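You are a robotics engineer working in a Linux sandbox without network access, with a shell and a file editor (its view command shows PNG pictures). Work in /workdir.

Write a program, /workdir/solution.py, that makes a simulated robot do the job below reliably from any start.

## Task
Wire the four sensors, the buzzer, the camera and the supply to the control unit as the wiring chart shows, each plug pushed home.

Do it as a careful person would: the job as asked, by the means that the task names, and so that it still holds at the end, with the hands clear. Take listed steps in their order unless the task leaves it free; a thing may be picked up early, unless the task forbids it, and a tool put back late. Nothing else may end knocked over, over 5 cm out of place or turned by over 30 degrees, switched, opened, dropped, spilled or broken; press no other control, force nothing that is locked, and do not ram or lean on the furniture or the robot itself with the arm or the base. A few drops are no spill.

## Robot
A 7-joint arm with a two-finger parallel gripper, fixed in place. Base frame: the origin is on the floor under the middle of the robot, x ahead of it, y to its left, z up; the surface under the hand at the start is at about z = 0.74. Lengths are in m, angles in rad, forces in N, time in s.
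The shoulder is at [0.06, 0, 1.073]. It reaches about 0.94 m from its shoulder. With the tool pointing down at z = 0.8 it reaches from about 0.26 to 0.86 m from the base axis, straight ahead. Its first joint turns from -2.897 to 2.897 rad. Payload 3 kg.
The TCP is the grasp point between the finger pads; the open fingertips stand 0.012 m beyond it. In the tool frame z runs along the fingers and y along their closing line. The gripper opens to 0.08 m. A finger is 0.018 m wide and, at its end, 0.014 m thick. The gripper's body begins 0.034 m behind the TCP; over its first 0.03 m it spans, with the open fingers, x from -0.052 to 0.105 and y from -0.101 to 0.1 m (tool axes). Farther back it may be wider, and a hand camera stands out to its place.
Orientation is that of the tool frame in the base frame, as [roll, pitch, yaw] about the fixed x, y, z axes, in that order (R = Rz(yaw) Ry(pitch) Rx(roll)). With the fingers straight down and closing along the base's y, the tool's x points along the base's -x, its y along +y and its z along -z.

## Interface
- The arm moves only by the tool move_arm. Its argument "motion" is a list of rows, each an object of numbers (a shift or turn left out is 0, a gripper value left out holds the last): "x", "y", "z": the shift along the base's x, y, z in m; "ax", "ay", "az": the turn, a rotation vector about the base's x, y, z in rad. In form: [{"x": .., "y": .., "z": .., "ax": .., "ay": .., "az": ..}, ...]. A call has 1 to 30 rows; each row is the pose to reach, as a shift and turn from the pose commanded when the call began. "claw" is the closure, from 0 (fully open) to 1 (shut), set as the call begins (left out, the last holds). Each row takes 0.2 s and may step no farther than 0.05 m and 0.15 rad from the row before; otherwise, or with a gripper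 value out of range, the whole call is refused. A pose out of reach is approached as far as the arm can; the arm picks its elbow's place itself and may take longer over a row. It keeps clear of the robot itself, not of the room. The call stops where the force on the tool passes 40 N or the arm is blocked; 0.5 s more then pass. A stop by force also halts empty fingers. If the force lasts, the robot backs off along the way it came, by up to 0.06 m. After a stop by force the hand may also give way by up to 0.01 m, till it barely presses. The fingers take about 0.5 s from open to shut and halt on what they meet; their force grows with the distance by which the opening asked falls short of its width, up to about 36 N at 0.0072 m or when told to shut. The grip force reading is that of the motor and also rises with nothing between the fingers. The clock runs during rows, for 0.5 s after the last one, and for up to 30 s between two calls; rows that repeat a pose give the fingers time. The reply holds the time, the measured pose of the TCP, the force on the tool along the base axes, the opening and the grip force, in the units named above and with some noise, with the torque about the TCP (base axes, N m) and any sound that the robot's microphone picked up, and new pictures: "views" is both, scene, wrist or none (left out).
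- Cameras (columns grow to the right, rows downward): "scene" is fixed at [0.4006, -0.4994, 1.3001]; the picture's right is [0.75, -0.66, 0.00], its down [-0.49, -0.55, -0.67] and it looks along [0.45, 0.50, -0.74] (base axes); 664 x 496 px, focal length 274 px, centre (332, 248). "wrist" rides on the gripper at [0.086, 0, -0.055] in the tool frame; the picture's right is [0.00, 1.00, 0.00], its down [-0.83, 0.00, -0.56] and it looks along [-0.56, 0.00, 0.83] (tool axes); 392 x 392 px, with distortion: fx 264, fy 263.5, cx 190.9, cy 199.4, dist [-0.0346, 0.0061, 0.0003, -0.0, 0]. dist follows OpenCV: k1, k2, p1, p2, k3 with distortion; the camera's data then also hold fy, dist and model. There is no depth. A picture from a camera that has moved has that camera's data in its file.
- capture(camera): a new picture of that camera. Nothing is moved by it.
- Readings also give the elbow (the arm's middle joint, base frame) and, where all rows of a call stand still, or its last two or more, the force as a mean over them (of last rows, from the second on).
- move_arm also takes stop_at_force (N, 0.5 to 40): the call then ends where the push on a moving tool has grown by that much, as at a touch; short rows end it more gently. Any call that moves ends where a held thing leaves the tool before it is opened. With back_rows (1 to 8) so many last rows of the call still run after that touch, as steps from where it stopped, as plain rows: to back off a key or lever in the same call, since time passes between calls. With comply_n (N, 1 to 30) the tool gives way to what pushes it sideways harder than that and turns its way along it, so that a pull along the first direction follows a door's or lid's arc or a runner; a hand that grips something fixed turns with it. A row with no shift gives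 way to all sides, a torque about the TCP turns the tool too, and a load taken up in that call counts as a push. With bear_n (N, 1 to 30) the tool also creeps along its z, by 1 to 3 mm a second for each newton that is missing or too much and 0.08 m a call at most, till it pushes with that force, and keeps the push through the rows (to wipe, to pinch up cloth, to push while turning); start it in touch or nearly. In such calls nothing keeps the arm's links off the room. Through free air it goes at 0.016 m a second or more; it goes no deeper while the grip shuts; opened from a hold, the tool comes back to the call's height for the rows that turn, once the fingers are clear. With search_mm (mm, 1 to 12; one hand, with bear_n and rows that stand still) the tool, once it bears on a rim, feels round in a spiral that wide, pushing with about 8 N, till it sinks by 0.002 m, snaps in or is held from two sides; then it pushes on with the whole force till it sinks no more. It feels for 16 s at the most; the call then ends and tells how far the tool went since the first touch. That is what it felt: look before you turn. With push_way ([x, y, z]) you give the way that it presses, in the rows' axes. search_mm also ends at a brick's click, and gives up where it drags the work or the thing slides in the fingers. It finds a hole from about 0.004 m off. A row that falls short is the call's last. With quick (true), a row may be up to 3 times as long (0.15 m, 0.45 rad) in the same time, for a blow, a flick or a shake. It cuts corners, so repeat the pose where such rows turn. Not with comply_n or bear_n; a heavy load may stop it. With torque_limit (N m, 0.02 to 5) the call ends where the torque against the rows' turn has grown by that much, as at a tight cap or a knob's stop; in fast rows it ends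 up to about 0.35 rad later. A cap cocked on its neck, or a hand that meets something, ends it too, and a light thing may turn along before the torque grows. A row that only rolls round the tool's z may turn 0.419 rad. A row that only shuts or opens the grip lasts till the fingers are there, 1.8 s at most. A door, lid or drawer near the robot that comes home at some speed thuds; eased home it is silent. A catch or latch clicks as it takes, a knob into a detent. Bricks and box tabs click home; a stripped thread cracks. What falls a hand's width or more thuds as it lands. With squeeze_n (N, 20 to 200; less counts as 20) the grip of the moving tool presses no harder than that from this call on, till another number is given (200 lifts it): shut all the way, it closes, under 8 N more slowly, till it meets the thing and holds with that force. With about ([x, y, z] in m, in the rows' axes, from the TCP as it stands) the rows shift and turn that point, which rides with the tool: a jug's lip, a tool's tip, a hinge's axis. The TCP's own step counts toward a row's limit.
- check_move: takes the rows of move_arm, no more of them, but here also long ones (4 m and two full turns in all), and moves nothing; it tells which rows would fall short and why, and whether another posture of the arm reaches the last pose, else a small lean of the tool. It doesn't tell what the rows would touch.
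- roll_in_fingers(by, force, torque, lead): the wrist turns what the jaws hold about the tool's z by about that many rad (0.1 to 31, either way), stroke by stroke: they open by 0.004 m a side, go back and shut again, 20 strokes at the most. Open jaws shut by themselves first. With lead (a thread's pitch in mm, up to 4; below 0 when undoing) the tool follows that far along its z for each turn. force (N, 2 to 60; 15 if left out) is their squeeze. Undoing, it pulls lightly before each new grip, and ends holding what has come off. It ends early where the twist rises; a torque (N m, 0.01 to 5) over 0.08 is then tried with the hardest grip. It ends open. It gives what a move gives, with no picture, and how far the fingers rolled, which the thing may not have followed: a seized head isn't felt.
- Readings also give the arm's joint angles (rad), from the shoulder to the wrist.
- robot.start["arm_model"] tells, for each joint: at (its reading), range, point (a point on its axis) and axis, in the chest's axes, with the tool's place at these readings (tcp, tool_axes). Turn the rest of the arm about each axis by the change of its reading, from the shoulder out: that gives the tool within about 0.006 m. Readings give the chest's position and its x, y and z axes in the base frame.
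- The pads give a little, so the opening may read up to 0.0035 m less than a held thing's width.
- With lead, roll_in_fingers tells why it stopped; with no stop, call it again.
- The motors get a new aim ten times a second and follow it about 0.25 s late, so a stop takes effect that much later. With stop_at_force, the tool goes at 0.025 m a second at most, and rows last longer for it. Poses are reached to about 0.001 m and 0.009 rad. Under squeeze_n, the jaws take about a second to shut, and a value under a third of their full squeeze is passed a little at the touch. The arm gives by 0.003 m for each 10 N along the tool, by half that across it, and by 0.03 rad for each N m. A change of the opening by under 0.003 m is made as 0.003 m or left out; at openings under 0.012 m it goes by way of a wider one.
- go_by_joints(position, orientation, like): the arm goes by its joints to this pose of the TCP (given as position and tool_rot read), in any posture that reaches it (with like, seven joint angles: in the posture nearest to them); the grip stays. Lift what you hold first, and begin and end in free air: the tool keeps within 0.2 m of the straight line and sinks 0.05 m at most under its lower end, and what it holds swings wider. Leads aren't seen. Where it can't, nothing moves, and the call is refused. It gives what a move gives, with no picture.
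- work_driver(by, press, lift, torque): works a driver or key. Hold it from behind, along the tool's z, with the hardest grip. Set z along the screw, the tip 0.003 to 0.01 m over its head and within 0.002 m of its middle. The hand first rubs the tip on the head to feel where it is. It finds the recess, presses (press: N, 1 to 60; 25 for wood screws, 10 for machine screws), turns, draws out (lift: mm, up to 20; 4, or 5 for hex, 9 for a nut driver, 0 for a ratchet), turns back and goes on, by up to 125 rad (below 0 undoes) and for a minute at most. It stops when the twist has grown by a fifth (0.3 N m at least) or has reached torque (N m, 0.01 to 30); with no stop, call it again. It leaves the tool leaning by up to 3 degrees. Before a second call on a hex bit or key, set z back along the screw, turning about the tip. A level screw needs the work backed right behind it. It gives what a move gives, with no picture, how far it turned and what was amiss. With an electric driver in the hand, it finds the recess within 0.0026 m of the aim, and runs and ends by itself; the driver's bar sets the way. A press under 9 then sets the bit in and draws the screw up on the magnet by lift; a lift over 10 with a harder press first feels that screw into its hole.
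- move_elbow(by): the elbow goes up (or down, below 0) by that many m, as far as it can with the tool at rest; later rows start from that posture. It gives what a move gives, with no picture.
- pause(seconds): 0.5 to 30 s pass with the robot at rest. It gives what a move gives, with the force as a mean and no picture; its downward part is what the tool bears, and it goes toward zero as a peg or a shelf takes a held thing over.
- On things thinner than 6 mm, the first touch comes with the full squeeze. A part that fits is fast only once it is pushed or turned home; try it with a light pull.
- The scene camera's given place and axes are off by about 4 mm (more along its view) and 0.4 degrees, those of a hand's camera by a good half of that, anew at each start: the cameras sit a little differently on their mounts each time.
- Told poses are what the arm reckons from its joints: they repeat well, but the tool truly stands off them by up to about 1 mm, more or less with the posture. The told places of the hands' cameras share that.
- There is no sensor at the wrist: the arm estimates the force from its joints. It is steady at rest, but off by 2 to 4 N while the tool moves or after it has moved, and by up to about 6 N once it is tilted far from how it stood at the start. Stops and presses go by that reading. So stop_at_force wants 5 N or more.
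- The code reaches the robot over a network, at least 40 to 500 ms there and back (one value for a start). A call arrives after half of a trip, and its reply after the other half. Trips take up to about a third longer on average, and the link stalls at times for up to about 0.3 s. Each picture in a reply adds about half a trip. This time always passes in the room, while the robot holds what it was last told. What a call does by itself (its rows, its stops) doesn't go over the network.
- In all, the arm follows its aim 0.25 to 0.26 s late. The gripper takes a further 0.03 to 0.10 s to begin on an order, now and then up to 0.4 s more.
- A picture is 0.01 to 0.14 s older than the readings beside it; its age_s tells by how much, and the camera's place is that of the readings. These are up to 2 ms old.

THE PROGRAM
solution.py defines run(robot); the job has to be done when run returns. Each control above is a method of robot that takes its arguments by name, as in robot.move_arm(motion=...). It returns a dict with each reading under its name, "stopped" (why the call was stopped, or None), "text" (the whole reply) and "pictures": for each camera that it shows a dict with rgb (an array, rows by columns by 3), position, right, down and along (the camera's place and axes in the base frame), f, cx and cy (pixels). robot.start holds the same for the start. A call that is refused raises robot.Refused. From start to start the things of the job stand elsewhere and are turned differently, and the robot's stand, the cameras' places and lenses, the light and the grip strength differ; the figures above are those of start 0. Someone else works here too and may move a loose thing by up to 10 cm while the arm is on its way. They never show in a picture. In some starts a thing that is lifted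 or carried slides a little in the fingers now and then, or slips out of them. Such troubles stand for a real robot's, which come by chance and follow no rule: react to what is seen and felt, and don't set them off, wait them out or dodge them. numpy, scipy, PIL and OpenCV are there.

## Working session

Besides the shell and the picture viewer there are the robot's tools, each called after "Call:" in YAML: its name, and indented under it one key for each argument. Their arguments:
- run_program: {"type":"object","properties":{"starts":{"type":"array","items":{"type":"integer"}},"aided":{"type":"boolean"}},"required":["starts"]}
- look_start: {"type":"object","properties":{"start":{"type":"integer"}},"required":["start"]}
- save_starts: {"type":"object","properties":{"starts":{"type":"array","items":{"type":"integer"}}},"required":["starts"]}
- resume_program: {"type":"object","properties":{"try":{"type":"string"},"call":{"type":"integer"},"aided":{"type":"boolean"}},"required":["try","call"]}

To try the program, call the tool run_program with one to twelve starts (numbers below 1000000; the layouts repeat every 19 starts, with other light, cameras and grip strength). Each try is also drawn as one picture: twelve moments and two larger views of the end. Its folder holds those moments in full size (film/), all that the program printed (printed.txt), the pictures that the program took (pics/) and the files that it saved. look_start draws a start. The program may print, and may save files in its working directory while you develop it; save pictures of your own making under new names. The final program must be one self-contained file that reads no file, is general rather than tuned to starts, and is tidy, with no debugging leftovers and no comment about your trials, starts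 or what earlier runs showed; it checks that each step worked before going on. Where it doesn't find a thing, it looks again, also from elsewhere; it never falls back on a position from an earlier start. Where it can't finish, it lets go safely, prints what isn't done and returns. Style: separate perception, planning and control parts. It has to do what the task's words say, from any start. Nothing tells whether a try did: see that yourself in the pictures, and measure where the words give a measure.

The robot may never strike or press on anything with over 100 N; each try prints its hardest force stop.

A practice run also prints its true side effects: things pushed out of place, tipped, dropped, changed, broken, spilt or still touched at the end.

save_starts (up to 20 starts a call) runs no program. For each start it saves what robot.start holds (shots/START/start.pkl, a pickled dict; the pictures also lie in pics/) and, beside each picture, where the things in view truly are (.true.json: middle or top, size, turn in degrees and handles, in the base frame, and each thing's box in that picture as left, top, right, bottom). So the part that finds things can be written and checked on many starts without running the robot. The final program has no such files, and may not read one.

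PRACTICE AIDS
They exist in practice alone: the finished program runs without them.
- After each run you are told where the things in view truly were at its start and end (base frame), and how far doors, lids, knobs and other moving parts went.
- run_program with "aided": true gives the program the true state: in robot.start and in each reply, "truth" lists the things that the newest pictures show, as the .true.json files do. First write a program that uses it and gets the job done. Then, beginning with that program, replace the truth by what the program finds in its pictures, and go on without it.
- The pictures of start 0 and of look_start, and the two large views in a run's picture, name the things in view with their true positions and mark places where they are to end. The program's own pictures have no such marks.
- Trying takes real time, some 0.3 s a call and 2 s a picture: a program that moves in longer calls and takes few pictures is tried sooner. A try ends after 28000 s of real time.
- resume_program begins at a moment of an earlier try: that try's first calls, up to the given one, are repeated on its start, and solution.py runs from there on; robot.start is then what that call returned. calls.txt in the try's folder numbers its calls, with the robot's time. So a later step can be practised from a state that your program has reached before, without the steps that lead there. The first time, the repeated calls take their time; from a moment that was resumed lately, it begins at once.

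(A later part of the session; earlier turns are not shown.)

```bash
cd /workdir && ls . parts dev runs && cat dev/build.sh && cat parts/00_head.py parts/10_camera.py parts/20_row.py
```

```text
.:
__pycache__
dev
old
parts
pics
runs
shots
solution.py
start0
tmp

dev:
base.py
build.sh
cam.py
draw.py
ev.py
mkclose.py
sheet.py
st.sh
steps.sh
sv.py
t1.py
t2.py
t3.py
t4.py
t5.py
t6.py
t7.py
t8.py
trace.py
util.py
x1.py
x2.py
x3.py
x4.py
x5.py
xbase.py

parts:
00_head.py
10_camera.py
20_row.py
30_plugs.py
40_cords.py
50_grasp.py
55_order.py
60_arm.py
70_eyes.py
80_hands.py
90_job.py

runs:
002_start0
003_start0
005_start7
005_start8
006_start0
007_start12
007_start14
007_start16
007_start2
007_start22
007_start35
007_start37
007_start4
007_start5
007_start6
008_start0
008_start2
008_start6
009_start0
009_start2
009_start6
010_start0
010_start2
010_start5
010_start6
011_start0
011_start2
011_start5
011_start6
012_start0
cd /workdir; if [ "$1" = final ]; then cat parts/*.py > solution.py; else cat parts/*.py dev/trace.py > solution.py; fi; python3 -m py_compile solution.py && wc -l solution.py
"""Wire a parking aid: seven leads, fourteen plugs, each pushed home.

Perception finds the row of sockets, the plugs and the run of the cords in the
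pictures of the hand camera. Planning chooses the next lead, its plug and the
grip. Control moves the arm and checks each step by sight, feel and sound.
"""
import functools
import itertools
import re
from dataclasses import dataclass, field, replace

import cv2
import numpy as np
from scipy import ndimage, optimize
from scipy.spatial.transform import Rotation

# ---------------------------------------------------------------------------
# The job and the shapes of its parts (m)
# ---------------------------------------------------------------------------

# The sockets as they stand in their row, with their spacing to the left of its middle.
SOCKETS = {
    'sensor A': 0.345, 'sensor B': 0.290, 'sensor C': 0.235, 'sensor D': 0.180,
    'unit A': 0.114, 'unit B': 0.076, 'unit C': 0.038, 'unit D': 0.0,
    'unit BUZZ': -0.038, 'unit CAM': -0.076, 'unit 12V': -0.114,
    'buzzer': -0.187, 'camera': -0.257, 'supply': -0.336,
}
# The wiring chart: the colour of the lead, its left socket and its right socket.
CHART = [
    ('black', 'sensor A', 'unit A'), ('black', 'sensor B', 'unit B'),
    ('black', 'sensor C', 'unit C'), ('black', 'sensor D', 'unit D'),
    ('blue', 'unit BUZZ', 'buzzer'), ('yellow', 'unit CAM', 'camera'),
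    ('red', 'unit 12V', 'supply'),
]
TABLE_Z = 0.74
SOCKET_HEIGHT = 0.034
RING_INNER, RING_OUTER = 0.0032, 0.0096
DEVICE_HEIGHT = 0.056
BODY_HALF_LENGTH, BODY_HALF_WIDTH = 0.015, 0.008
PLUG_HALF_LENGTH = 0.025            # from the middle to the pin's tip, or to where the cord begins
CORD_LENGTH, CORD_RADIUS = 0.38, 0.002
CAMERA_IN_TOOL = np.array([0.086, 0.0, -0.055])
FINGER_HALF_WIDTH, FINGER_THICKNESS, FINGER_TIP = 0.009, 0.014, 0.012
COLOURS = ('black', 'blue', 'yellow', 'red')
UP = np.array([0.0, 0.0, 1.0])


def ahead(heading):
    return np.array([np.cos(heading), np.sin(heading), 0.0])


def left_of(heading):
    return np.array([-np.sin(heading), np.cos(heading), 0.0])


def wrap(angle):
    return (angle + np.pi) % (2 * np.pi) - np.pi


# ---------------------------------------------------------------------------
# Perception: the camera
# ---------------------------------------------------------------------------

class View:
    """A picture with its camera; `mount` corrects the told place (shift, turn)."""

    def __init__(self, picture, mount=None):
        self.picture = picture
        self.rgb = np.ascontiguousarray(picture['rgb'], np.uint8)
        self.axes = np.array([picture['right'], picture['down'], picture['along']], float)
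        self.place = np.array(picture['position'], float)
        if mount is not None:
            self.place = self.place + mount[:3] @ self.axes
            self.axes = Rotation.from_rotvec(mount[3:]).as_matrix() @ self.axes
        self.matrix = np.array([[picture['f'], 0, picture['cx']],
                                [0, picture.get('fy', picture['f']), picture['cy']],
                                [0, 0, 1.0]])
        self.dist = np.array(picture.get('dist', np.zeros(5)), float)

    def project(self, points):
        local = (np.asarray(points) - self.place) @ self.axes.T
        depth = np.maximum(local[..., 2], 1e-4)
        x, y = local[..., 0] / depth, local[..., 1] / depth
        r2 = np.minimum(x * x + y * y, 3.0)
        gain = 1 + r2 * (self.dist[0] + r2 * self.dist[1])
        skew = 2 * (self.dist[2] * y + self.dist[3] * x)
        return np.stack([self.matrix[0, 0] * (x * (gain + skew) + self.dist[3] * r2) + self.matrix[0, 2],
                         self.matrix[1, 1] * (y * (gain + skew) + self.dist[2] * r2) + self.matrix[1, 2]], -1)

    def on_level(self, pixels, z):
        """Where the rays through these pixels meet the level z."""
        pixels = np.asarray(pixels, float)
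        flat = cv2.undistortPoints(pixels.reshape(-1, 1, 2), self.matrix, self.dist).reshape(-1, 2)
        rays = np.c_[flat, np.ones(len(flat))] @ self.axes
        reach = (z - self.place[2]) / np.minimum(rays[:, 2], -0.05)
        return (self.place + reach[:, None] * rays).reshape(pixels.shape[:-1] + (3,))

    def sample(self, image, points, outside=0.0):
        """The values of an image of this view at a 2-D array of points in the room."""
        pixels = self.project(points).astype(np.float32)
        return cv2.remap(image, pixels[..., 0], pixels[..., 1], cv2.INTER_LINEAR,
                         borderMode=cv2.BORDER_CONSTANT, borderValue=outside)

    def grey(self):
        return cv2.cvtColor(self.rgb, cv2.COLOR_RGB2GRAY).astype(np.float32)


# ---------------------------------------------------------------------------
# Perception: the row of sockets
# ---------------------------------------------------------------------------

@dataclass
class Row:
    """The common front of the devices. `out` runs from it toward the robot, `side` to the left."""
    middle: np.ndarray
    heading: float
    sides: dict = field(default_factory=lambda: dict(SOCKETS))

    @property
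    def table(self):
        return self.middle[2] - SOCKET_HEIGHT

    def point(self, out, side, height):
        return (self.middle - out * ahead(self.heading) + side * left_of(self.heading)
                + (height - SOCKET_HEIGHT) * UP)

    def socket(self, name):
        return self.point(0.0, self.sides[name], SOCKET_HEIGHT)

    def out(self, points):
        return (self.middle[:2] - np.asarray(points)[..., :2]) @ ahead(self.heading)[:2]

    def side(self, points):
        return (np.asarray(points)[..., :2] - self.middle[:2]) @ left_of(self.heading)[:2]


def ring_candidates(view):
    """Places at socket height that look like a light ring on black, with their scores."""
    grey = view.grey()
    rows, columns = grey.shape
    points = view.on_level(np.dstack(np.meshgrid(np.arange(columns), np.arange(rows))),
                           TABLE_Z + SOCKET_HEIGHT)
    pixels = view.project(points).astype(np.float32)
    rise = (view.project(points + 0.01 * UP) - pixels).astype(np.float32) / 0.01
    angles = np.arange(12) * np.pi / 6
    gaze = np.arctan2(view.axes[2, 1], view.axes[2, 0])
    score = np.zeros_like(grey)
    for heading in gaze + np.radians(np.arange(-60, 61, 20)):
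        run = (view.project(points + 0.01 * left_of(heading)) - pixels).astype(np.float32) / 0.01

        def circle(radius):
            return np.array([cv2.remap(grey, pixels + run * float(radius * np.cos(a))
                                       + rise * float(radius * np.sin(a)), None, cv2.INTER_LINEAR)
                             for a in angles])

        ring, around = circle((RING_INNER + RING_OUTER) / 2), circle(RING_OUTER + 0.0035)
        light, dark = ring.mean(0), around.mean(0)
        contrast = light - dark - ring.std(0) - around.std(0) + 0.7 * (light - np.maximum(grey, dark))
        score = np.maximum(score, contrast / (light + dark + 10))
    near = np.linalg.norm(points - view.place, axis=-1) < 0.8
    peaks = (score == ndimage.maximum_filter(score, 7)) & (score > 0.15) & near
    best = np.argsort(-score[peaks])[:40]
    return points[peaks][best], score[peaks][best]


def guess_row(points, weights):
    """The row whose spacing fits the ring candidates best, and how much of it they support."""
    spacing = np.array(list(SOCKETS.values()))
    best, support = None, 0.0
    for first in points:
        for second in points:
            span = first - second
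            heading = np.arctan2(-span[0], span[1])
            if not 0.03 < np.linalg.norm(span) < 0.3 or ahead(heading) @ first < 0.3:
                continue
            side, out = (points - first) @ left_of(heading), (points - first) @ ahead(heading)
            miss = np.hypot(side[None, :, None] + spacing[:, None, None] - spacing, 0.7 * out[None, :, None])
            fits = (weights[None, :, None] * np.exp(-(miss / 0.006) ** 2)).max(1).sum(1)
            if fits.max() > support:
                support = fits.max()
                best = Row(first - spacing[fits.argmax()] * left_of(heading), heading)
    return best, support


def locate_ring(view, row, name, slack=0.008, likeness=0.9):
    """The pixel at the middle of this socket's ring, or None where no free ring is seen there."""
    pitch = 0.0004
    half = int(0.013 / pitch)
    steps = np.arange(-half - int(slack / pitch), half + int(slack / pitch) + 1) * pitch
    sideways, upward = np.meshgrid(steps, steps)
    centre = row.socket(name)
    patch = view.sample(view.grey(), centre + sideways[..., None] * left_of(row.heading)
                        + upward[..., None] * UP)
    radius = np.hypot(*np.mgrid[-half:half + 1, -half:half + 1]) * pitch
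    ring = cv2.GaussianBlur(((radius > RING_INNER) & (radius < RING_OUTER)).astype(np.float32), (0, 0), 1.8)
    match = cv2.matchTemplate(patch, ring, cv2.TM_CCOEFF_NORMED)
    i, j = np.unravel_index(match.argmax(), match.shape)
    if match[i, j] < likeness or not (0 < i < len(match) - 1 and 0 < j < len(match) - 1):
        return None

    def summit(a, b, c):
        return 0.5 * (a - c) / (a - 2 * b + c)

    up = steps[half + i] + pitch * summit(*match[i - 1:i + 2, j])
    side = steps[half + j] + pitch * summit(*match[i, j - 1:j + 2])
    return view.project(centre + side * left_of(row.heading) + up * UP)


def seen_empty(views, row, name):
    """Whether the socket's whole ring shows in the view that faces it best."""
    view = min(views, key=lambda view: abs(row.side(view.place) - row.sides[name]))
    return locate_ring(view, row, name, slack=0.004, likeness=0.87) is not None


def adjust_row(pictures, row, mount):
    """Fit the row, each socket and the camera's mount to the rings in these pictures.

    Returns the row, the mount and the names of the sockets that were seen.
    """
    names = list(SOCKETS)
    sightings = []
    for picture in pictures:
        view = View(picture, mount)
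        rings = {name: locate_ring(view, row, name) for name in names}
        sightings.append({name: pixel for name, pixel in rings.items() if pixel is not None})
    spacing = np.array(list(SOCKETS.values()))

    def unpack(x):
        return Row(x[:3], x[3], dict(zip(names, spacing + x[10:]))), x[4:10]

    def misfit(x):
        trial, trial_mount = unpack(x)
        parts = [(x[2:3] - TABLE_Z - SOCKET_HEIGHT) / 0.003, x[4:7] / 0.003, x[7:10] / 0.006, x[10:] / 0.001]
        for picture, rings in zip(pictures, sightings):
            if rings:
                seen = View(picture, trial_mount).project([trial.socket(name) for name in rings])
                parts.append(((seen - np.array(list(rings.values()))) / 0.4).ravel())
        return np.concatenate(parts)

    start = np.r_[row.middle, row.heading, mount, np.zeros(len(names))]
    fit = optimize.least_squares(misfit, start, loss='soft_l1', x_scale=0.001)
    return (*unpack(fit.x), {name for rings in sightings for name in rings})
```

```bash
cd /workdir && cat parts/30_plugs.py parts/40_cords.py
```

```text
# ---------------------------------------------------------------------------
# Perception: plugs
# ---------------------------------------------------------------------------

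@dataclass(eq=False)
class Plug:
    colour: str
    middle: np.ndarray
    heading: float          # the way its pin points
    pitch: float = 0.0      # positive with the pin raised
    score: float = 1.0

    @property
    def axis(self):
        return np.cos(self.pitch) * ahead(self.heading) + np.sin(self.pitch) * UP

    @property
    def tail(self):
        return self.middle - PLUG_HALF_LENGTH * self.axis

    def points(self, local):
        """Points given as (along the pin, to the left, up) in the base frame."""
        return place_points(np.r_[self.middle, self.heading, self.pitch][None], local)[0]

    def distance(self, other):
        """How far the two ends of the plug lie from those of another, on average."""
        turn = PLUG_HALF_LENGTH * (self.axis - other.axis)[:2]
        shift = (self.middle - other.middle)[:2]
        return (np.linalg.norm(shift + turn) + np.linalg.norm(shift - turn)) / 2


def seated_plug(row, name, colour, gap=0.0):
    return Plug(colour, row.point(BODY_HALF_LENGTH + gap, row.sides[name], SOCKET_HEIGHT), row.heading)


def place_points(poses, local):
    """Local points for each pose (x, y, z, heading, pitch): an array of poses by points by 3."""
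    heading, pitch = poses[:, 3], poses[:, 4]
    flat = np.stack([np.cos(heading), np.sin(heading), 0 * heading], -1)
    left = np.stack([-np.sin(heading), np.cos(heading), 0 * heading], -1)
    cos, sin = np.cos(pitch)[:, None], np.sin(pitch)[:, None]
    frames = np.stack([cos * flat + sin * UP, left, cos * UP - sin * flat], 1)
    return poses[:, None, :3] + np.asarray(local, float) @ frames


def lattice(*ranges):
    return np.stack(np.meshgrid(*ranges, indexing='ij'), -1).reshape(-1, len(ranges))


def ramp(values, low, high):
    return np.clip((values - low) / (high - low), 0, 1).astype(np.float32)


class Sight:
    """A view from above with the fingers wide open, sorted into the colours of the leads."""

    def __init__(self, view, row, seated=()):
        self.view, self.row = view, row
        rows, columns = view.rgb.shape[:2]
        pixels = np.dstack(np.meshgrid(np.arange(columns), np.arange(rows)))
        on_table = view.on_level(pixels, row.table)
        self.scale = (view.place[2] - row.table) / view.matrix[0, 0]
        slope = (pixels - view.matrix[:2, 2]) / view.matrix[0, 0]
        fingers = (slope[..., 1] > 0.24) & (np.abs(slope[..., 0]) > 0.3)
        out = row.out(on_table)
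        self.valid = (~fingers & (out > 0.003)).astype(np.float32)
        for plug in seated:
            self.valid *= 1 - self.silhouette(plug)
        rgb = cv2.GaussianBlur(view.rgb.astype(np.float32), (0, 0), 0.6)
        rgb /= np.median(rgb[~fingers & (out > 0.03) & (out < 0.3)], axis=0) + 1
        red, green, blue = rgb.transpose(2, 0, 1)
        total = red + green + blue + 0.3
        self.masks = {'red': ramp((red - np.maximum(green, blue)) / total, 0.10, 0.26),
                      'yellow': ramp((np.minimum(red, green) - blue) / total, 0.07, 0.17),
                      'blue': ramp((blue - np.maximum(red, 0.8 * green)) / total, 0.05, 0.15)}
        coloured = np.max(list(self.masks.values()), axis=0)
        value = np.maximum(rgb.max(2), coloured)
        width = int(0.045 / self.scale) | 1
        bare = cv2.morphologyEx(cv2.GaussianBlur(np.minimum(value * (1 - coloured), 1.25), (0, 0), 1.5),
                                cv2.MORPH_CLOSE, np.ones((width, width), np.uint8))
        shade = value / np.maximum(cv2.blur(bare, (width // 2, width // 2)), 0.15)
        level = np.log(value + 0.08)
        # Black plastic may shine as light as the table and shadows may be dark, but only things have
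        # sharp edges: `edge` is +1 on the dark side of one, -1 on its light side and 0 where it is smooth.
        edge = np.tanh((cv2.GaussianBlur(level, (0, 0), 0.003 / self.scale) - level) / 0.1)
        self.outlines = {colour: (2 * mask - 1) * self.valid for colour, mask in self.masks.items()}
        self.outlines['black'] = (edge * (1 - coloured) - coloured) * self.valid
        self.faces = {colour: mask * self.valid for colour, mask in self.masks.items()}
        self.masks = dict(self.faces, black=ramp(shade, 0.72, 0.5) * ramp(edge, 0.0, 0.6) * self.valid)
        self.faces['black'] = ramp(shade, 1.0, 0.7) * (1 - coloured) * self.valid
        self.metal = ramp(-edge, 0.2, 0.9) * ramp(shade, 0.6, 1.1) * (1 - coloured) * self.valid
        # Beside a coloured thing a mere shadow would pass for black, so there the colours are left out.
        plain = cv2.GaussianBlur(np.dstack([level, np.ones_like(level)]) * (1.001 - coloured[..., None]),
                                 (0, 0), 0.003 / self.scale)
        black = self.masks['black'] * ramp(plain[..., 0] / plain[..., 1] - level, 0.05, 0.14)
        self.things = np.max([1 - self.valid, coloured, black], axis=0)

    def silhouette(self, plug, margin=0.001):
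        image = np.zeros(self.view.rgb.shape[:2], np.uint8)
        for half_length, half_width in ((BODY_HALF_LENGTH, BODY_HALF_WIDTH), (PLUG_HALF_LENGTH, 0.003)):
            corners = lattice([-1, 1], [-1, 1], [-1, 1]) * (np.array([half_length, half_width, half_width]) + margin)
            pixels = np.round(np.clip(self.view.project(plug.points(corners)), -2000, 2000)).astype(np.int32)
            cv2.fillConvexPoly(image, cv2.convexHull(pixels), 1)
        return image.astype(np.float32)

    def share_seen(self, plug):
        points = plug.points(np.vstack([1.3 * RIM_POINTS, SLEEVE_POINTS, PIN_POINTS]))
        return float(self.view.sample(self.valid, points[None]).mean())


# Points on the model of a plug, as (along the pin, to the left, up).
RIM_POINTS = np.vstack([lattice(np.linspace(-0.0115, 0.0115, 7), [-BODY_HALF_WIDTH, BODY_HALF_WIDTH], [0]),
                        lattice([-BODY_HALF_LENGTH, BODY_HALF_LENGTH], [-0.0056, -0.0046, 0.0046, 0.0056], [0])])
RIM_NORMALS = np.sign(RIM_POINTS) * (np.abs(RIM_POINTS) == [BODY_HALF_LENGTH, BODY_HALF_WIDTH, 1])
FACE_POINTS = lattice([-0.011, -0.0055, 0, 0.0055, 0.011], [-0.0045, 0, 0.0045], [BODY_HALF_WIDTH])
SLEEVE_POINTS = np.array([[-0.018, -0.0018, 0], [-0.018, 0.0018, 0], [-0.020, -0.0014, 0],
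                          [-0.020, 0.0014, 0], [-0.022, 0, 0], [-0.0245, 0, 0]])
PIN_POINTS = np.array([[0.0195, 0, 0.001], [0.021, 0, 0.001], [0.0225, 0, 0.001]])


def plug_score(sight, colour, poses):
    """How well the picture shows a plug at each pose: near 1 for a free one, under 0.5 for none."""
    def mean(image, points):
        return sight.view.sample(image, points).mean(1)

    edges = place_points(poses, RIM_POINTS)
    normals = place_points(poses, RIM_NORMALS) - poses[:, None, :3]
    faces_camera = np.einsum('pkd,pkd->pk', normals, sight.view.place - edges) > 0
    edges[..., 2] += np.where(faces_camera, -0.0065, 0.0065)
    inside = mean(sight.outlines[colour], edges - 0.0009 * normals)
    outside = mean(sight.outlines[colour], edges + 0.0017 * normals)
    return (0.28 * (inside - outside) + 0.14 * mean(sight.faces[colour], place_points(poses, FACE_POINTS))
            + 0.16 * mean(sight.masks['black'], place_points(poses, SLEEVE_POINTS))
            + 0.14 * mean(sight.metal, place_points(poses, PIN_POINTS)))


def climb(sights, plug, steps, spatial):
    """The pose near this one that fits the pictures best; height and pitch vary only if `spatial`."""
    pose, score = np.r_[plug.middle, plug.heading, plug.pitch], 0.0
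    flat_z = sights[0].row.table + BODY_HALF_WIDTH
    free = [-1, 0, 1] if spatial else [0]
    moves = lattice([-1, 0, 1], [-1, 0, 1], free, [-1, 0, 1], free) * [1, 1, 1, 35, 35]
    for step in steps:
        for _ in range(6):
            poses = pose + step * moves
            scores = np.mean([plug_score(sight, plug.colour, poses) for sight in sights], axis=0)
            sunk = np.maximum(flat_z - poses[:, 2] + BODY_HALF_LENGTH * np.abs(np.sin(poses[:, 4])), 0)
            merit = scores - 20 * sunk - 3 * np.abs(poses[:, 2] - flat_z) - 0.05 * np.abs(poses[:, 4])
            best = int(np.argmax(merit - 1e-6 * np.abs(moves).sum(1)))
            pose, score = poses[best], scores[best]
            if not moves[best].any():
                break
    return Plug(plug.colour, pose[:3], wrap(pose[3]), pose[4], float(score))


def fit_plug(sights, plug):
    """The plug as the pictures show it: flat on the table, unless several views clearly tell otherwise."""
    level = replace(plug, middle=np.r_[plug.middle[:2], sights[0].row.table + BODY_HALF_WIDTH], pitch=0.0)
    flat = climb(sights, level, (0.002, 0.001, 0.0005), False)
    if len(sights) < 2:
        return flat
    raised = climb(sights, plug, (0.002, 0.001, 0.0005), True)
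    return raised if raised.score > flat.score + 0.025 else flat


def overlap(first, second):
    """The share of one plug's body that lies within the other's, seen from above."""
    offset = first.points(FACE_POINTS) - second.middle
    return np.mean((np.abs(offset @ ahead(second.heading)) < BODY_HALF_LENGTH)
                   & (np.abs(offset @ left_of(second.heading)) < BODY_HALF_WIDTH))


def distinct(plugs):
    kept = []
    for plug in sorted(plugs, key=lambda plug: -plug.score):
        if all(overlap(plug, other) < 0.25 for other in kept if other.colour == plug.colour):
            kept.append(plug)
    return kept


def plug_candidates(sight, colour, count):
    """Rough poses of plugs, from their top, sleeve and pin in a flat map of the table."""
    row, pitch = sight.row, 0.0015
    reach = 0.8 * (sight.view.place[2] - row.table)
    grid = row.point(np.arange(0.37, -0.03, -pitch)[:, None, None],
                     row.side(sight.view.place) + np.arange(-reach, reach, pitch)[None, :, None], BODY_HALF_WIDTH)
    top = grid + BODY_HALF_WIDTH * UP
    face = sight.view.sample(sight.faces[colour], top)
    layers = [(sight.view.sample(sight.outlines[colour], top), RIM_POINTS - 0.0007 * RIM_NORMALS, 0.35),
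              (face, FACE_POINTS, 0.25), (sight.view.sample(sight.masks['black'], grid), SLEEVE_POINTS, 0.22),
              (cv2.dilate(sight.view.sample(sight.metal, grid), np.ones((2, 2), np.uint8)), PIN_POINTS, 0.18)]
    edged = cv2.blur(sight.view.sample(sight.masks[colour], top), (13, 13))
    cells = np.flatnonzero((cv2.blur(face, (7, 7)) > 0.4) & (edged > 0.2))
    turns = np.radians(np.arange(0, 360, 10))
    scores = np.zeros((len(turns), len(cells)), np.float32)
    for layer, points, weight in layers:
        offsets = np.round(place_points(np.c_[np.zeros((len(turns), 3)), turns, 0 * turns], points) / pitch)
        for score, shifts in zip(scores, offsets.astype(int) @ [face.shape[1], 1, 0]):
            score += weight * layer.take(cells + shifts[:, None], mode='clip').mean(0)
    best, heading = np.zeros((2,) + face.shape)
    best.flat[cells], heading.flat[cells] = scores.max(0), row.heading + turns[scores.argmax(0)]
    peaks = np.argwhere((best == ndimage.maximum_filter(best, 5)) & (best > 0.5))
    peaks = sorted(map(tuple, peaks), key=lambda peak: -best[peak])[:count]
    return [Plug(colour, grid[peak], heading[peak]) for peak in peaks]


def loose_plugs(sights, colour):
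    """What may be loose plugs of this colour, the clearest first, each fitted to the views that show it best."""
    guesses = [climb([sight], guess, (0.0015, 0.0007), False) for sight in sights
               for guess in plug_candidates(sight, colour, 30 if colour == 'black' else 6)]
    found = []
    for guess in distinct([guess for guess in guesses if guess.score > 0.46]):
        shares = [sight.share_seen(guess) for sight in sights]
        found.append(fit_plug([sight for sight, share in zip(sights, shares) if share > max(shares) - 0.05], guess))
    return distinct([plug for plug in found if plug.score > 0.45])


def clutter(sights, plug, points):
    """How surely something other than the plug fills each of these points: no view shows it empty."""
    points = points.reshape(-1, points.shape[-2], 3)
    filled = np.min([sight.view.sample(sight.things, points, 1.0) for sight in sights], axis=0)
    own = np.min([sight.view.sample(sight.silhouette(plug, 0.002), points) for sight in sights], axis=0)
    return filled * (1 - own)


# ---------------------------------------------------------------------------
# Perception: cords and whole leads
# ---------------------------------------------------------------------------

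CORD_STEP = 0.005
UNTRACED = 18.0             # the cost of a run of cord that the pictures do not support


@dataclass(eq=False)
class Lead:
    """Two plugs, each with the run of the cord from its tail on. A seated plug comes first."""
    plugs: tuple
    cords: tuple
    doubt: float = 0.0      # near 1 if the second plug might as well belong to another lead

    @property
    def colour(self):
        return self.plugs[0].colour

    def cord_of(self, plug):
        return self.cords[self.plugs.index(plug)]


class Trace:
    """Smooth curves grown from a plug's tail along cord of its colour, as they appear on the table's level."""
    BEAM = 700
    BENDS = np.radians([-26, -17, -10, -4, 0, 4, 10, 17, 26])

    def __init__(self, sight, plug):
        self.sight, self.level = sight, sight.row.table + CORD_RADIUS
        hidden = np.max([mask for colour, mask in sight.masks.items() if colour != plug.colour], axis=0)
        misfit = (1 - sight.masks[plug.colour]) * (1 - 0.65 * np.maximum(hidden, 0.6 * (1 - sight.valid)))
        self.misfit = cv2.GaussianBlur(misfit, (0, 0), 0.7)
        nudges = lattice([-0.0015, 0, 0.0015], [-0.0015, 0, 0.0015], [-0.15, 0, 0.15])
        self.steps = [(self.start(plug) + nudges, np.zeros(len(nudges)), None)]
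        while len(self.steps) * CORD_STEP < CORD_LENGTH + 0.035:
            self.steps.append(self.grow(*self.steps[-1][:2]))

    def start(self, plug):
        """Where the cord leaves this plug and which way."""
        view = self.sight.view
        tail, beyond = view.on_level(view.project([plug.tail, plug.tail - 0.01 * plug.axis]), self.level)
        return np.r_[tail[:2], np.arctan2(*(beyond - tail)[1::-1])]

    def grow(self, ends, costs):
        """The best curves one step longer: their ends (x, y, heading), costs and parents."""
        heading = ends[:, None, 2] + self.BENDS
        run = CORD_STEP * np.stack([np.cos(heading), np.sin(heading), 0 * heading], -1)
        tips = np.c_[ends[:, :2], np.full(len(ends), self.level)][:, None] + run
        seen = np.mean([self.sight.view.sample(self.misfit, points, 0.6) for points in (tips, tips - run / 2)], axis=0)
        grown = (costs[:, None] + 1.5 * seen ** 2 + 2.0 * self.BENDS ** 2).ravel()
        states = np.dstack([tips[..., :2], heading]).reshape(-1, 3)
        order = np.argsort(grown)
        cells = np.round(states[order] / [0.002, 0.002, 0.12]).astype(np.int64) @ [1 << 24, 1 << 12, 1]
        kept = order[np.sort(np.unique(cells, return_index=True)[1])[:self.BEAM]]
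        return states[kept], grown[kept], kept // len(self.BENDS)

    def curve(self, step=int(CORD_LENGTH / CORD_STEP), index=0):
        """One of the curves; if none is named, the best of a cord's length."""
        points = []
        for ends, _, parents in self.steps[step::-1]:
            points.append([*ends[index, :2], self.level])
            index = None if parents is None else parents[index]
        return np.array(points[::-1])

    def link(self, other):
        """How badly the picture fits one cord that ends at the other plug, and that cord."""
        goal, best = self.start(other), (UNTRACED, None)
        for step in range(int((CORD_LENGTH - 0.06) / CORD_STEP), len(self.steps)):
            ends, costs, _ = self.steps[step]
            total = (costs + np.sum(((ends[:, :2] - goal[:2]) / 0.005) ** 2, axis=1)
                     + (wrap(ends[:, 2] - goal[2] - np.pi) / 0.4) ** 2
                     + ((step * CORD_STEP - CORD_LENGTH) / 0.015) ** 2)
            if total.min() < best[0]:
                best = (total.min(), self.curve(step, total.argmin()))
        return best


def nearest_sights(sights, point):
    return sorted(sights, key=lambda sight: abs(sight.row.side(sight.view.place) - sight.row.side(point)))


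def join(plugs, traces, i, j):
    """The cost of taking two plugs for one lead, going by the cord, and that lead."""
    links = [trace.link(plugs[j]) for trace in traces[i]]
    links += [(cost, cord[::-1]) for cost, cord in (trace.link(plugs[i]) for trace in traces[j]) if cord is not None]
    cost, cord = min(links, key=lambda link: link[0])
    cords = (traces[i][0].curve(), traces[j][0].curve()) if cord is None else (cord, cord[::-1])
    return cost, Lead((plugs[i], plugs[j]), cords)


def with_unseen_plug(plug, cord):
    """The lead of a lone plug, with a second plug supposed at the far end of its cord."""
    heading = np.arctan2(*(cord[-1] - cord[-3])[1::-1])
    middle = cord[-1] + PLUG_HALF_LENGTH * ahead(heading) + (BODY_HALF_WIDTH - CORD_RADIUS) * UP
    return Lead((plug, Plug(plug.colour, middle, heading, score=0.0)), (cord, cord[::-1]))


def surprise(lead, earlier):
    """How far the lead differs from the most similar one of the last look."""
    def moved(plug, before):
        return min(plug.distance(before) / 0.02, 1.0)

    return min([3.0 * sum(map(moved, lead.plugs, ends)) for other in earlier
                for ends in (other.plugs, other.plugs[::-1])], default=0.0)


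def find_leads(sights, colour, count, anchors, earlier):
    """Up to `count` leads of this colour. `anchors` are the seated plugs whose partners are loose."""
    plugs = [*anchors, *loose_plugs(sights, colour)[:2 * count - len(anchors) + 2]]
    traces = [[Trace(sight, plug) for sight in nearest_sights(sights, plug.middle)[:2]] for plug in plugs]
    options = {(i, j): join(plugs, traces, i, j) for i, j in itertools.combinations(range(len(plugs)), 2)
               if j >= len(anchors)}
    options.update({(i, i): (UNTRACED - 3, with_unseen_plug(plug, traces[i][0].curve())) for i, plug in enumerate(plugs)})
    costs = {key: cost + surprise(lead, earlier) + sum(25 * np.clip(0.7 - plug.score, 0, 0.28) for plug in lead.plugs)
             for key, (cost, lead) in options.items()}

    @functools.lru_cache(None)
    def match(free, wanted, banned=None):
        if not wanted or not free:
            return 2.0 * UNTRACED * wanted, ()
        first = min(free)
        ways = [] if first < len(anchors) else [match(free - {first}, wanted, banned)]
        for key in [(first, other) for other in free if (first, other) in costs and (first, other) != banned]:
            cost, rest = match(free - set(key), wanted - 1, banned)
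            ways.append((cost + costs[key], (key, *rest)))
        return min(ways, default=(np.inf, ()))

    everything = frozenset(range(len(plugs)))
    total, keys = match(everything, count)
    return [replace(options[key][1], doubt=float(np.exp((total - match(everything, count, key)[0]) / 3))) for key in keys]


def crossings(first, second):
    """The indices of those pieces of the first curve that cross the second."""
    def straddles(a, b):
        run, offset = np.diff(a, axis=0)[:, None], b[None] - a[:-1, None]
        sign = np.sign(run[..., 0] * offset[..., 1] - run[..., 1] * offset[..., 0])
        return sign[:, 1:] != sign[:, :-1]

    return np.flatnonzero((straddles(first, second) & straddles(second, first).T).any(1))


def lies_on(sights, upper, lower):
    """Whether one lead lies on another: a coloured cord is interrupted where it passes underneath."""
    shown, other = (upper, lower) if lower.colour == 'black' else (lower, upper)
    if shown.colour == 'black':
        return False
    cord = shown.cords[0]
    for k in crossings(cord, other.cords[0]):
        sight = nearest_sights(sights, shown.plugs[0].middle)[0]
        piece = cord[max(k - 3, 0):k + 5]
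        glow = sight.view.sample(sight.masks[shown.colour] * sight.view.rgb.max(2), np.linspace(piece[:-1], piece[1:], 5))
        if (glow.min() < 0.55 * glow.max()) == (shown is lower):
            return True
    return False


def locate_cord(sights, colour, point, heading):
    """Where close views agree on a piece of cord near this point, and how well they support it."""
    shifts = lattice(np.arange(-0.012, 0.0121, 0.001), np.arange(0, 0.031, 0.002))
    places = point + shifts[:, :1] * left_of(heading) + shifts[:, 1:] * UP
    pieces = places[:, None] + np.linspace(-0.008, 0.008, 7)[:, None] * ahead(heading)
    support = np.min([sight.view.sample(np.maximum(sight.masks[colour], 0.7 * (1 - sight.valid)), pieces, 0.7).mean(1)
                      for sight in sights], axis=0)
    best = np.argmax(support - 25 * np.abs(shifts[:, 0]) - 12 * shifts[:, 1])
    return places[best], support[best]
```

```bash
cd /workdir && cat parts/50_grasp.py parts/55_order.py
```

```text
# ---------------------------------------------------------------------------
# Planning: the grip
# ---------------------------------------------------------------------------

NEAREST_REACH = 0.38        # nearer to the robot's axis the arm has no room to turn the hand


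def tool_axes(heading, lean=0.0, roll=0.0):
    """The tool with its fingers down and its camera facing `heading`, tipped forward by `lean`."""
    upright = np.column_stack([-ahead(heading), left_of(heading), -UP])
    return (Rotation.from_rotvec(roll * ahead(heading))
            * Rotation.from_rotvec(-lean * left_of(heading))).as_matrix() @ upright


# The underside of the gripper's body and camera, and the fingers at their usual opening, in the tool frame.
HAND_POINTS = np.vstack([lattice(np.linspace(-0.045, 0.045, 5), np.linspace(-0.1, 0.1, 15), [-0.034]),
                         lattice([0.065, 0.085, 0.105], np.linspace(-0.045, 0.045, 7), [-0.036])])
FINGER_POINTS = lattice([-FINGER_HALF_WIDTH, 0, FINGER_HALF_WIDTH], [-0.025, -0.012, 0.012, 0.025],
                        [FINGER_TIP, 0, -0.015])


def intrusion(row, seated, position, axes):
    """How deep the hand at this pose reaches into the table, the devices or a seated plug; below 0 if clear."""
    points = position + np.vstack([HAND_POINTS, FINGER_POINTS]) @ axes.T
    out, side, height = row.out(points), row.side(points), points[:, 2] - row.table
    depths = [np.min([0.002 - out, DEVICE_HEIGHT - height, 0.39 - np.abs(side)], axis=0),
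              0.02 - height[:len(HAND_POINTS)], 0.001 - height]
    for plug in seated:
        depths.append(np.min([0.042 - out, SOCKET_HEIGHT + 0.01 - height,
                              0.011 - np.abs(side - row.side(plug.middle))], axis=0))
    return np.concatenate(depths).max()


@dataclass
class Grasp:
    plug: Plug
    kind: str               # 'plug' is fit for plugging in; 'reversed' and 'cord' only serve to move the plug
    position: np.ndarray
    axes: np.ndarray
    opening: float
    turn: float             # of the hand against the plug's heading
    lean: float             # of the hand once the plug is level
    cost: float

    def hand_for(self, middle, heading):
        """The pose of the tool that brings the held plug level to this place."""
        axes = tool_axes(heading + self.turn, self.lean)
        return middle - axes @ ((self.plug.middle - self.position) @ self.axes), axes


class Surroundings:
    """The room around a plug as cubes of 2 mm, along its pin, to its left and above the table."""
    PITCH = 0.002

    def __init__(self, sights, plug, others):
        table = sights[0].row.table
        self.along, self.across, self.height = (np.arange(low, high + 1e-6, self.PITCH) for low, high
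                                                in ((-0.06, 0.06), (-0.036, 0.036), (0.002, 0.044)))
        cubes = lattice(self.along, self.across, self.height)
        points = Plug(plug.colour, np.r_[plug.middle[:2], table], plug.heading).points(cubes)
        shape = (len(self.along), len(self.across), len(self.height))
        self.filled = ramp(clutter(sights, plug, points.reshape(*shape, 3)), 0.3, 0.7).reshape(shape)
        for other in others:
            offset = np.abs((points - other.middle) @ np.array([other.axis, left_of(other.heading), UP]).T)
            self.filled[(offset < [BODY_HALF_LENGTH, BODY_HALF_WIDTH, BODY_HALF_WIDTH]).all(1).reshape(shape)] = 1

    def volume(self, along, across, lowest):
        """What fills the box within these bounds, in cubic millimetres."""
        def share(values, low, high):
            return np.clip(np.minimum(values - low, high - values) / self.PITCH + 0.5, 0, 1)
        return 8 * np.einsum('ijk,i,j,k->', self.filled, share(self.along, *along),
                             share(self.across, *across), share(self.height, lowest, 1.0), optimize=True)

    def in_the_way(self, offset, opening, tip):
        """What fingers that come down here would meet, or shut in between them."""
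        reach = opening / 2 + FINGER_THICKNESS + 0.001
        along = (offset - FINGER_HALF_WIDTH - 0.002, offset + FINGER_HALF_WIDTH + 0.001)
        return self.volume(along, (-reach, reach), tip)


def body_grasps(sights, plug, others, seated):
    """Ways to grip the plug by its body."""
    row = sights[0].row
    room = Surroundings(sights, plug, others)
    stances = [('plug', 0.0, lean, 2 * abs(lean - 0.21)) for lean in np.radians([12, 16, 7, 2])]
    stances += [('reversed', np.pi, lean, 1.5 + abs(lean)) for lean in np.radians([0, 12, -12])]
    for offset, opening, rise in itertools.product([-0.006, -0.009, -0.003, 0.0], [0.026, 0.021], [0.0095, 0.0115]):
        grip = plug.middle + offset * plug.axis
        blocked = room.in_the_way(offset, opening, grip[2] + rise - FINGER_TIP - row.table + 0.001)
        awkward = 100 * abs(offset + 0.006) + 0.3 * (opening < 0.025) + 0.3 * (rise > 0.01)
        for (kind, turn, lean, bother), roll in itertools.product(stances, np.radians([0, -7, 7])):
            axes = tool_axes(plug.heading + turn, lean, roll)
            position = grip + rise * Rotation.from_rotvec(roll * ahead(plug.heading + turn)).apply(UP)
            cost = (blocked / 100 + awkward + bother + 4 * abs(roll)
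                    + 1000 * max(intrusion(row, seated, position, axes), 0))
            yield Grasp(plug, kind, position, axes, opening, turn, lean - plug.pitch * np.cos(turn), cost)


def cord_grasps(sights, plug, cord, seated):
    """Ways to grip the plug's cord, where that lies free."""
    row = sights[0].row
    flat = replace(plug, middle=np.r_[plug.middle[:2], row.table + BODY_HALF_WIDTH], pitch=0.0)
    beside = np.arange(0.006, 0.025, 0.002)
    cubes = lattice(np.arange(-0.011, 0.012, 0.002), np.r_[-beside, beside], np.arange(0.002, 0.04, 0.002))
    for k in range(3, 26, 2):
        heading = np.arctan2(*(cord[k - 2] - cord[k + 2])[1::-1])
        point, support = locate_cord(sights, plug.colour, cord[k], heading)
        tip = max(point[2] - 0.014, row.table)
        points = Plug(plug.colour, np.r_[point[:2], tip], heading).points(cubes)
        filled = np.min([sight.view.sample(sight.things, points[None], 1.0) for sight in sights], axis=0)
        base = 3.5 + 8 * ramp(filled, 0.3, 0.7).sum() / 100 + 20 * k * CORD_STEP + 15 * max(0.8 - support, 0)
        outward = np.arctan2(point[1], point[0])
        facing = heading + np.pi * (abs(wrap(heading - outward)) > np.pi / 2)
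        for lean in np.radians([0, 10]):
            axes = tool_axes(facing, lean)
            position = np.r_[point[:2], tip + 0.4 * FINGER_HALF_WIDTH * lean] - FINGER_TIP * axes[:, 2]
            cost = base + 4 * lean + 1000 * max(intrusion(row, seated, position + 0.003 * UP, axes), 0)
            if np.linalg.norm(point[:2]) > NEAREST_REACH:
                yield Grasp(flat, 'cord', position, axes, 0.017, facing - plug.heading, lean, cost)


def ranked(grasps, failures):
    """The grasps, the best first; one that is like a grasp that has failed counts as worse."""
    def cost(grasp):
        gaps = [np.linalg.norm(grasp.position - failed.position) for failed in failures
                if failed.kind == grasp.kind and failed.plug.distance(grasp.plug) < 0.015]
        return grasp.cost + sum(1.5 + 1.5 * (gap < 0.0025) for gap in gaps)

    return sorted((replace(grasp, cost=cost(grasp)) for grasp in grasps), key=lambda grasp: grasp.cost)


# ---------------------------------------------------------------------------
# Planning: the order of the work
# ---------------------------------------------------------------------------

CLEAR_OF_LOOPS = 0.205      # a plug that lies farther from the devices is beyond every wired cord


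@dataclass
class Step:
    """Take this plug of the lead to a socket; without one, lay it aside, at least `least_out` from the devices."""
    lead: Lead
    plug: Plug
    socket: str = None
    least_out: float = 0.1


def wired_curve(row, sockets):
    """Roughly how the cord between two sockets will lie."""
    left, right = (row.sides[name] for name in sockets)
    depth = np.sqrt(max((CORD_LENGTH / 2) ** 2 - (0.6 * (left - right)) ** 2, 0.002))
    angle = np.linspace(0, np.pi, 60)[:, None]
    return row.point(0.035 + depth * np.sin(angle), (left + right + (left - right) * np.cos(angle)) / 2, CORD_RADIUS)


def in_the_way(row, lead, sockets, other):
    """Those plugs of the other lead that wiring this lead would sweep over or shut in."""
    points = np.vstack([wired_curve(row, sockets), *[row.socket(name) for name in sockets],
                        *[plug.middle for plug in lead.plugs]])
    area = cv2.convexHull((1000 * points[:, :2]).astype(np.float32))
    return [plug for plug in other.plugs if row.out(plug.middle) < CLEAR_OF_LOOPS
            and cv2.pointPolygonTest(area, tuple(map(float, 1000 * plug.middle[:2])), True) > -30]


class Layout:
    """What lies where on the table, and which step follows from that."""

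    def __init__(self, row, leads, seated, stacked):
        """`seated` gives the plug in each filled socket; `stacked` holds pairs of an upper and a lower lead."""
        self.row, self.leads, self.seated, self.stacked = row, leads, seated, stacked
        self.untouched = [lead for lead in leads if lead.plugs[0] not in seated.values()]
        self.loose = [plug for lead in leads for plug in lead.plugs if plug.score > 0 and plug not in seated.values()]
        self.loops = [wired_curve(row, names) for _, *names in CHART if all(name in seated for name in names)]

    def crowding(self, plug, places, heading):
        """How much other plugs and cords would hinder a grip on this plug at each of the places: 0 to 1.6."""
        def nearness(curves, near, far):
            offset = np.vstack([np.ones((1, 3)) * 9, *curves]) - np.reshape(places, (-1, 1, 3))
            gaps = np.hypot(np.maximum(np.abs(offset @ ahead(heading) + 0.003) - 0.02, 0), offset @ left_of(heading))
            return ramp(gaps.min(1), far, near)

        bodies = [other.points([[-0.012, 0, 0], [0, 0, 0], [0.012, 0, 0]]) for other in self.loose if other is not plug]
        cords = [lead.cord_of(plug)[len(lead.cord_of(plug)) * 2 // 3:] if plug in lead.plugs else lead.cords[0]
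                 for lead in self.leads]
        return nearness(bodies, 0.025, 0.045) + 0.6 * nearness(cords + self.loops, 0.012, 0.035)

    def hindrance(self, plug):
        return float(self.crowding(plug, plug.middle, plug.heading)[0]) + 3 * (plug.score == 0)

    def free_places(self, step, heading):
        """Places to lay the plug aside, the best first: free, near, and the way its cord runs."""
        row, plug = self.row, step.plug
        grid = lattice(np.arange(step.least_out, 0.271, 0.01), row.side(plug.middle) + np.arange(-0.14, 0.141, 0.01))
        places = row.point(grid[:, :1], grid[:, 1:], BODY_HALF_WIDTH)
        shifts = places - plug.middle
        distances = np.linalg.norm(shifts, axis=1)
        costs = (2.5 * self.crowding(plug, places, heading) + 5 * distances + 10 * np.abs(shifts @ left_of(plug.heading))
                 + 3 * (distances < 0.03) + 30 * np.maximum(np.abs(grid[:, 1]) - 0.37, 0)
                 + 100 * np.maximum(NEAREST_REACH + 0.02 - np.linalg.norm(places[:, :2], axis=1), 0))
        partner = step.lead.plugs[step.lead.plugs[0] is plug]
        costs += 50 * np.maximum(np.linalg.norm(places - partner.tail, axis=1) - 0.32, 0)
        strand = np.vstack([partner.middle + 0.1 * partner.axis, step.lead.cord_of(partner)[:30]])
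        costs += [2 * len(crossings(np.array([plug.middle, place]), strand)) for place in places]
        for loop in self.loops:
            outline = (1000 * loop[:, :2]).astype(np.float32)
            costs += [cv2.pointPolygonTest(outline, tuple(map(float, 1000 * place[:2])), False) > 0 for place in places]
        return places[np.argsort(costs)]

    def best_order(self, wires, setbacks):
        """The lead and the line of the chart to begin with, so that the least has to be cleared away in all."""
        row, leads = self.row, self.untouched
        fitting = [(i, j) for i, j in np.ndindex(len(leads), len(wires)) if leads[i].colour == wires[j][0]]
        blocking = {(i, j): {k for k, other in enumerate(leads) if k != i and in_the_way(row, leads[i], wires[j][1:], other)}
                    for i, j in fitting}
        travel = {(i, j): np.mean([row.side(plug.middle) for plug in leads[i].plugs])
                  - np.mean([row.sides[name] for name in wires[j][1:]]) for i, j in fitting}
        effort = [sum(0.5 + 0.5 * self.hindrance(plug) + 3 * (CLEAR_OF_LOOPS - row.out(plug.middle))
                      for plug in lead.plugs if row.out(plug.middle) < CLEAR_OF_LOOPS) for lead in leads]
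        above = [{k for k, other in enumerate(leads) if (other, lead) in self.stacked} for lead in leads]
        trouble = [sum(0.5 * self.hindrance(plug) + setbacks(plug) for plug in lead.plugs) + lead.doubt for lead in leads]

        @functools.lru_cache(None)
        def finish(open_leads, open_wires, cleared):
            ways = []
            for i, j in fitting:
                if i in open_leads and j in open_wires:
                    clear = (blocking[i, j] & open_leads) - cleared
                    cost = (sum(effort[k] + len(above[k] & open_leads - {k}) for k in clear)
                            + 2 * len(above[i] & open_leads) + 15 * travel[i, j] ** 2
                            + trouble[i] * (len(open_leads) == len(leads)))
                    rest = open_leads - {i}
                    ways.append((cost + finish(rest, open_wires - {j}, (cleared | clear) & rest)[0], (i, j)))
            return min(ways, default=(0.0, None))

        i, j = finish(frozenset(range(len(leads))), frozenset(range(len(wires))), frozenset())[1]
        return leads[i], wires[j][1:]

    def first_plug(self, lead, sockets, setbacks):
        """The left plug belongs in the left socket; that one goes first which need not pass over its partner."""
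        facing = np.arctan2(*(sum(plug.axis for plug in lead.plugs) + 0.5 * ahead(self.row.heading))[1::-1])
        plugs = sorted(lead.plugs, key=lambda plug: -plug.middle @ left_of(facing))

        def cost(k):
            partner = plugs[1 - k]
            lead_by = (1 - 2 * k) * (self.row.sides[sockets[k]] - self.row.side(partner.middle))
            return (60 * max(0.045 - lead_by, 0) + 5 * np.linalg.norm(partner.tail - self.row.socket(sockets[k]))
                    + 0.5 * self.hindrance(plugs[k]) + 0.5 * setbacks(plugs[k]))

        k = min((0, 1), key=cost)
        return Step(lead, plugs[k], sockets[k])

    def clearing(self, lead, sockets, setbacks):
        """The step that gets a plug of another lead out of this lead's way, if one is in it."""
        steps = [Step(other, plug, least_out=CLEAR_OF_LOOPS + 0.02) for other in self.untouched if other is not lead
                 for plug in in_the_way(self.row, lead, sockets, other) if setbacks(plug) < 4]
        return min(steps, default=None, key=lambda step: (
            2 * sum((other, step.lead) in self.stacked for other in self.untouched)
            + self.hindrance(step.plug) + setbacks(step.plug) - 8 * self.row.out(step.plug.middle)))

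    def next_step(self, setbacks, may_clear):
        """`setbacks` tells for a plug how often the work on it has failed where it lies."""
        steps = [(Step(lead, lead.plugs[1], names[names[0] in self.seated]), names)
                 for lead in self.leads for _, *names in CHART if lead.plugs[0] in map(self.seated.get, names)]
        if not steps and self.untouched:
            wires = [wire for wire in CHART if not any(name in self.seated for name in wire[1:])]
            lead, names = self.best_order(wires, setbacks)
            steps = [(self.first_plug(lead, names, setbacks), names)]
        if not steps:
            return None
        step, names = min(steps, key=lambda option: setbacks(option[0].plug))
        return (may_clear and self.clearing(step.lead, names, setbacks)) or step
```

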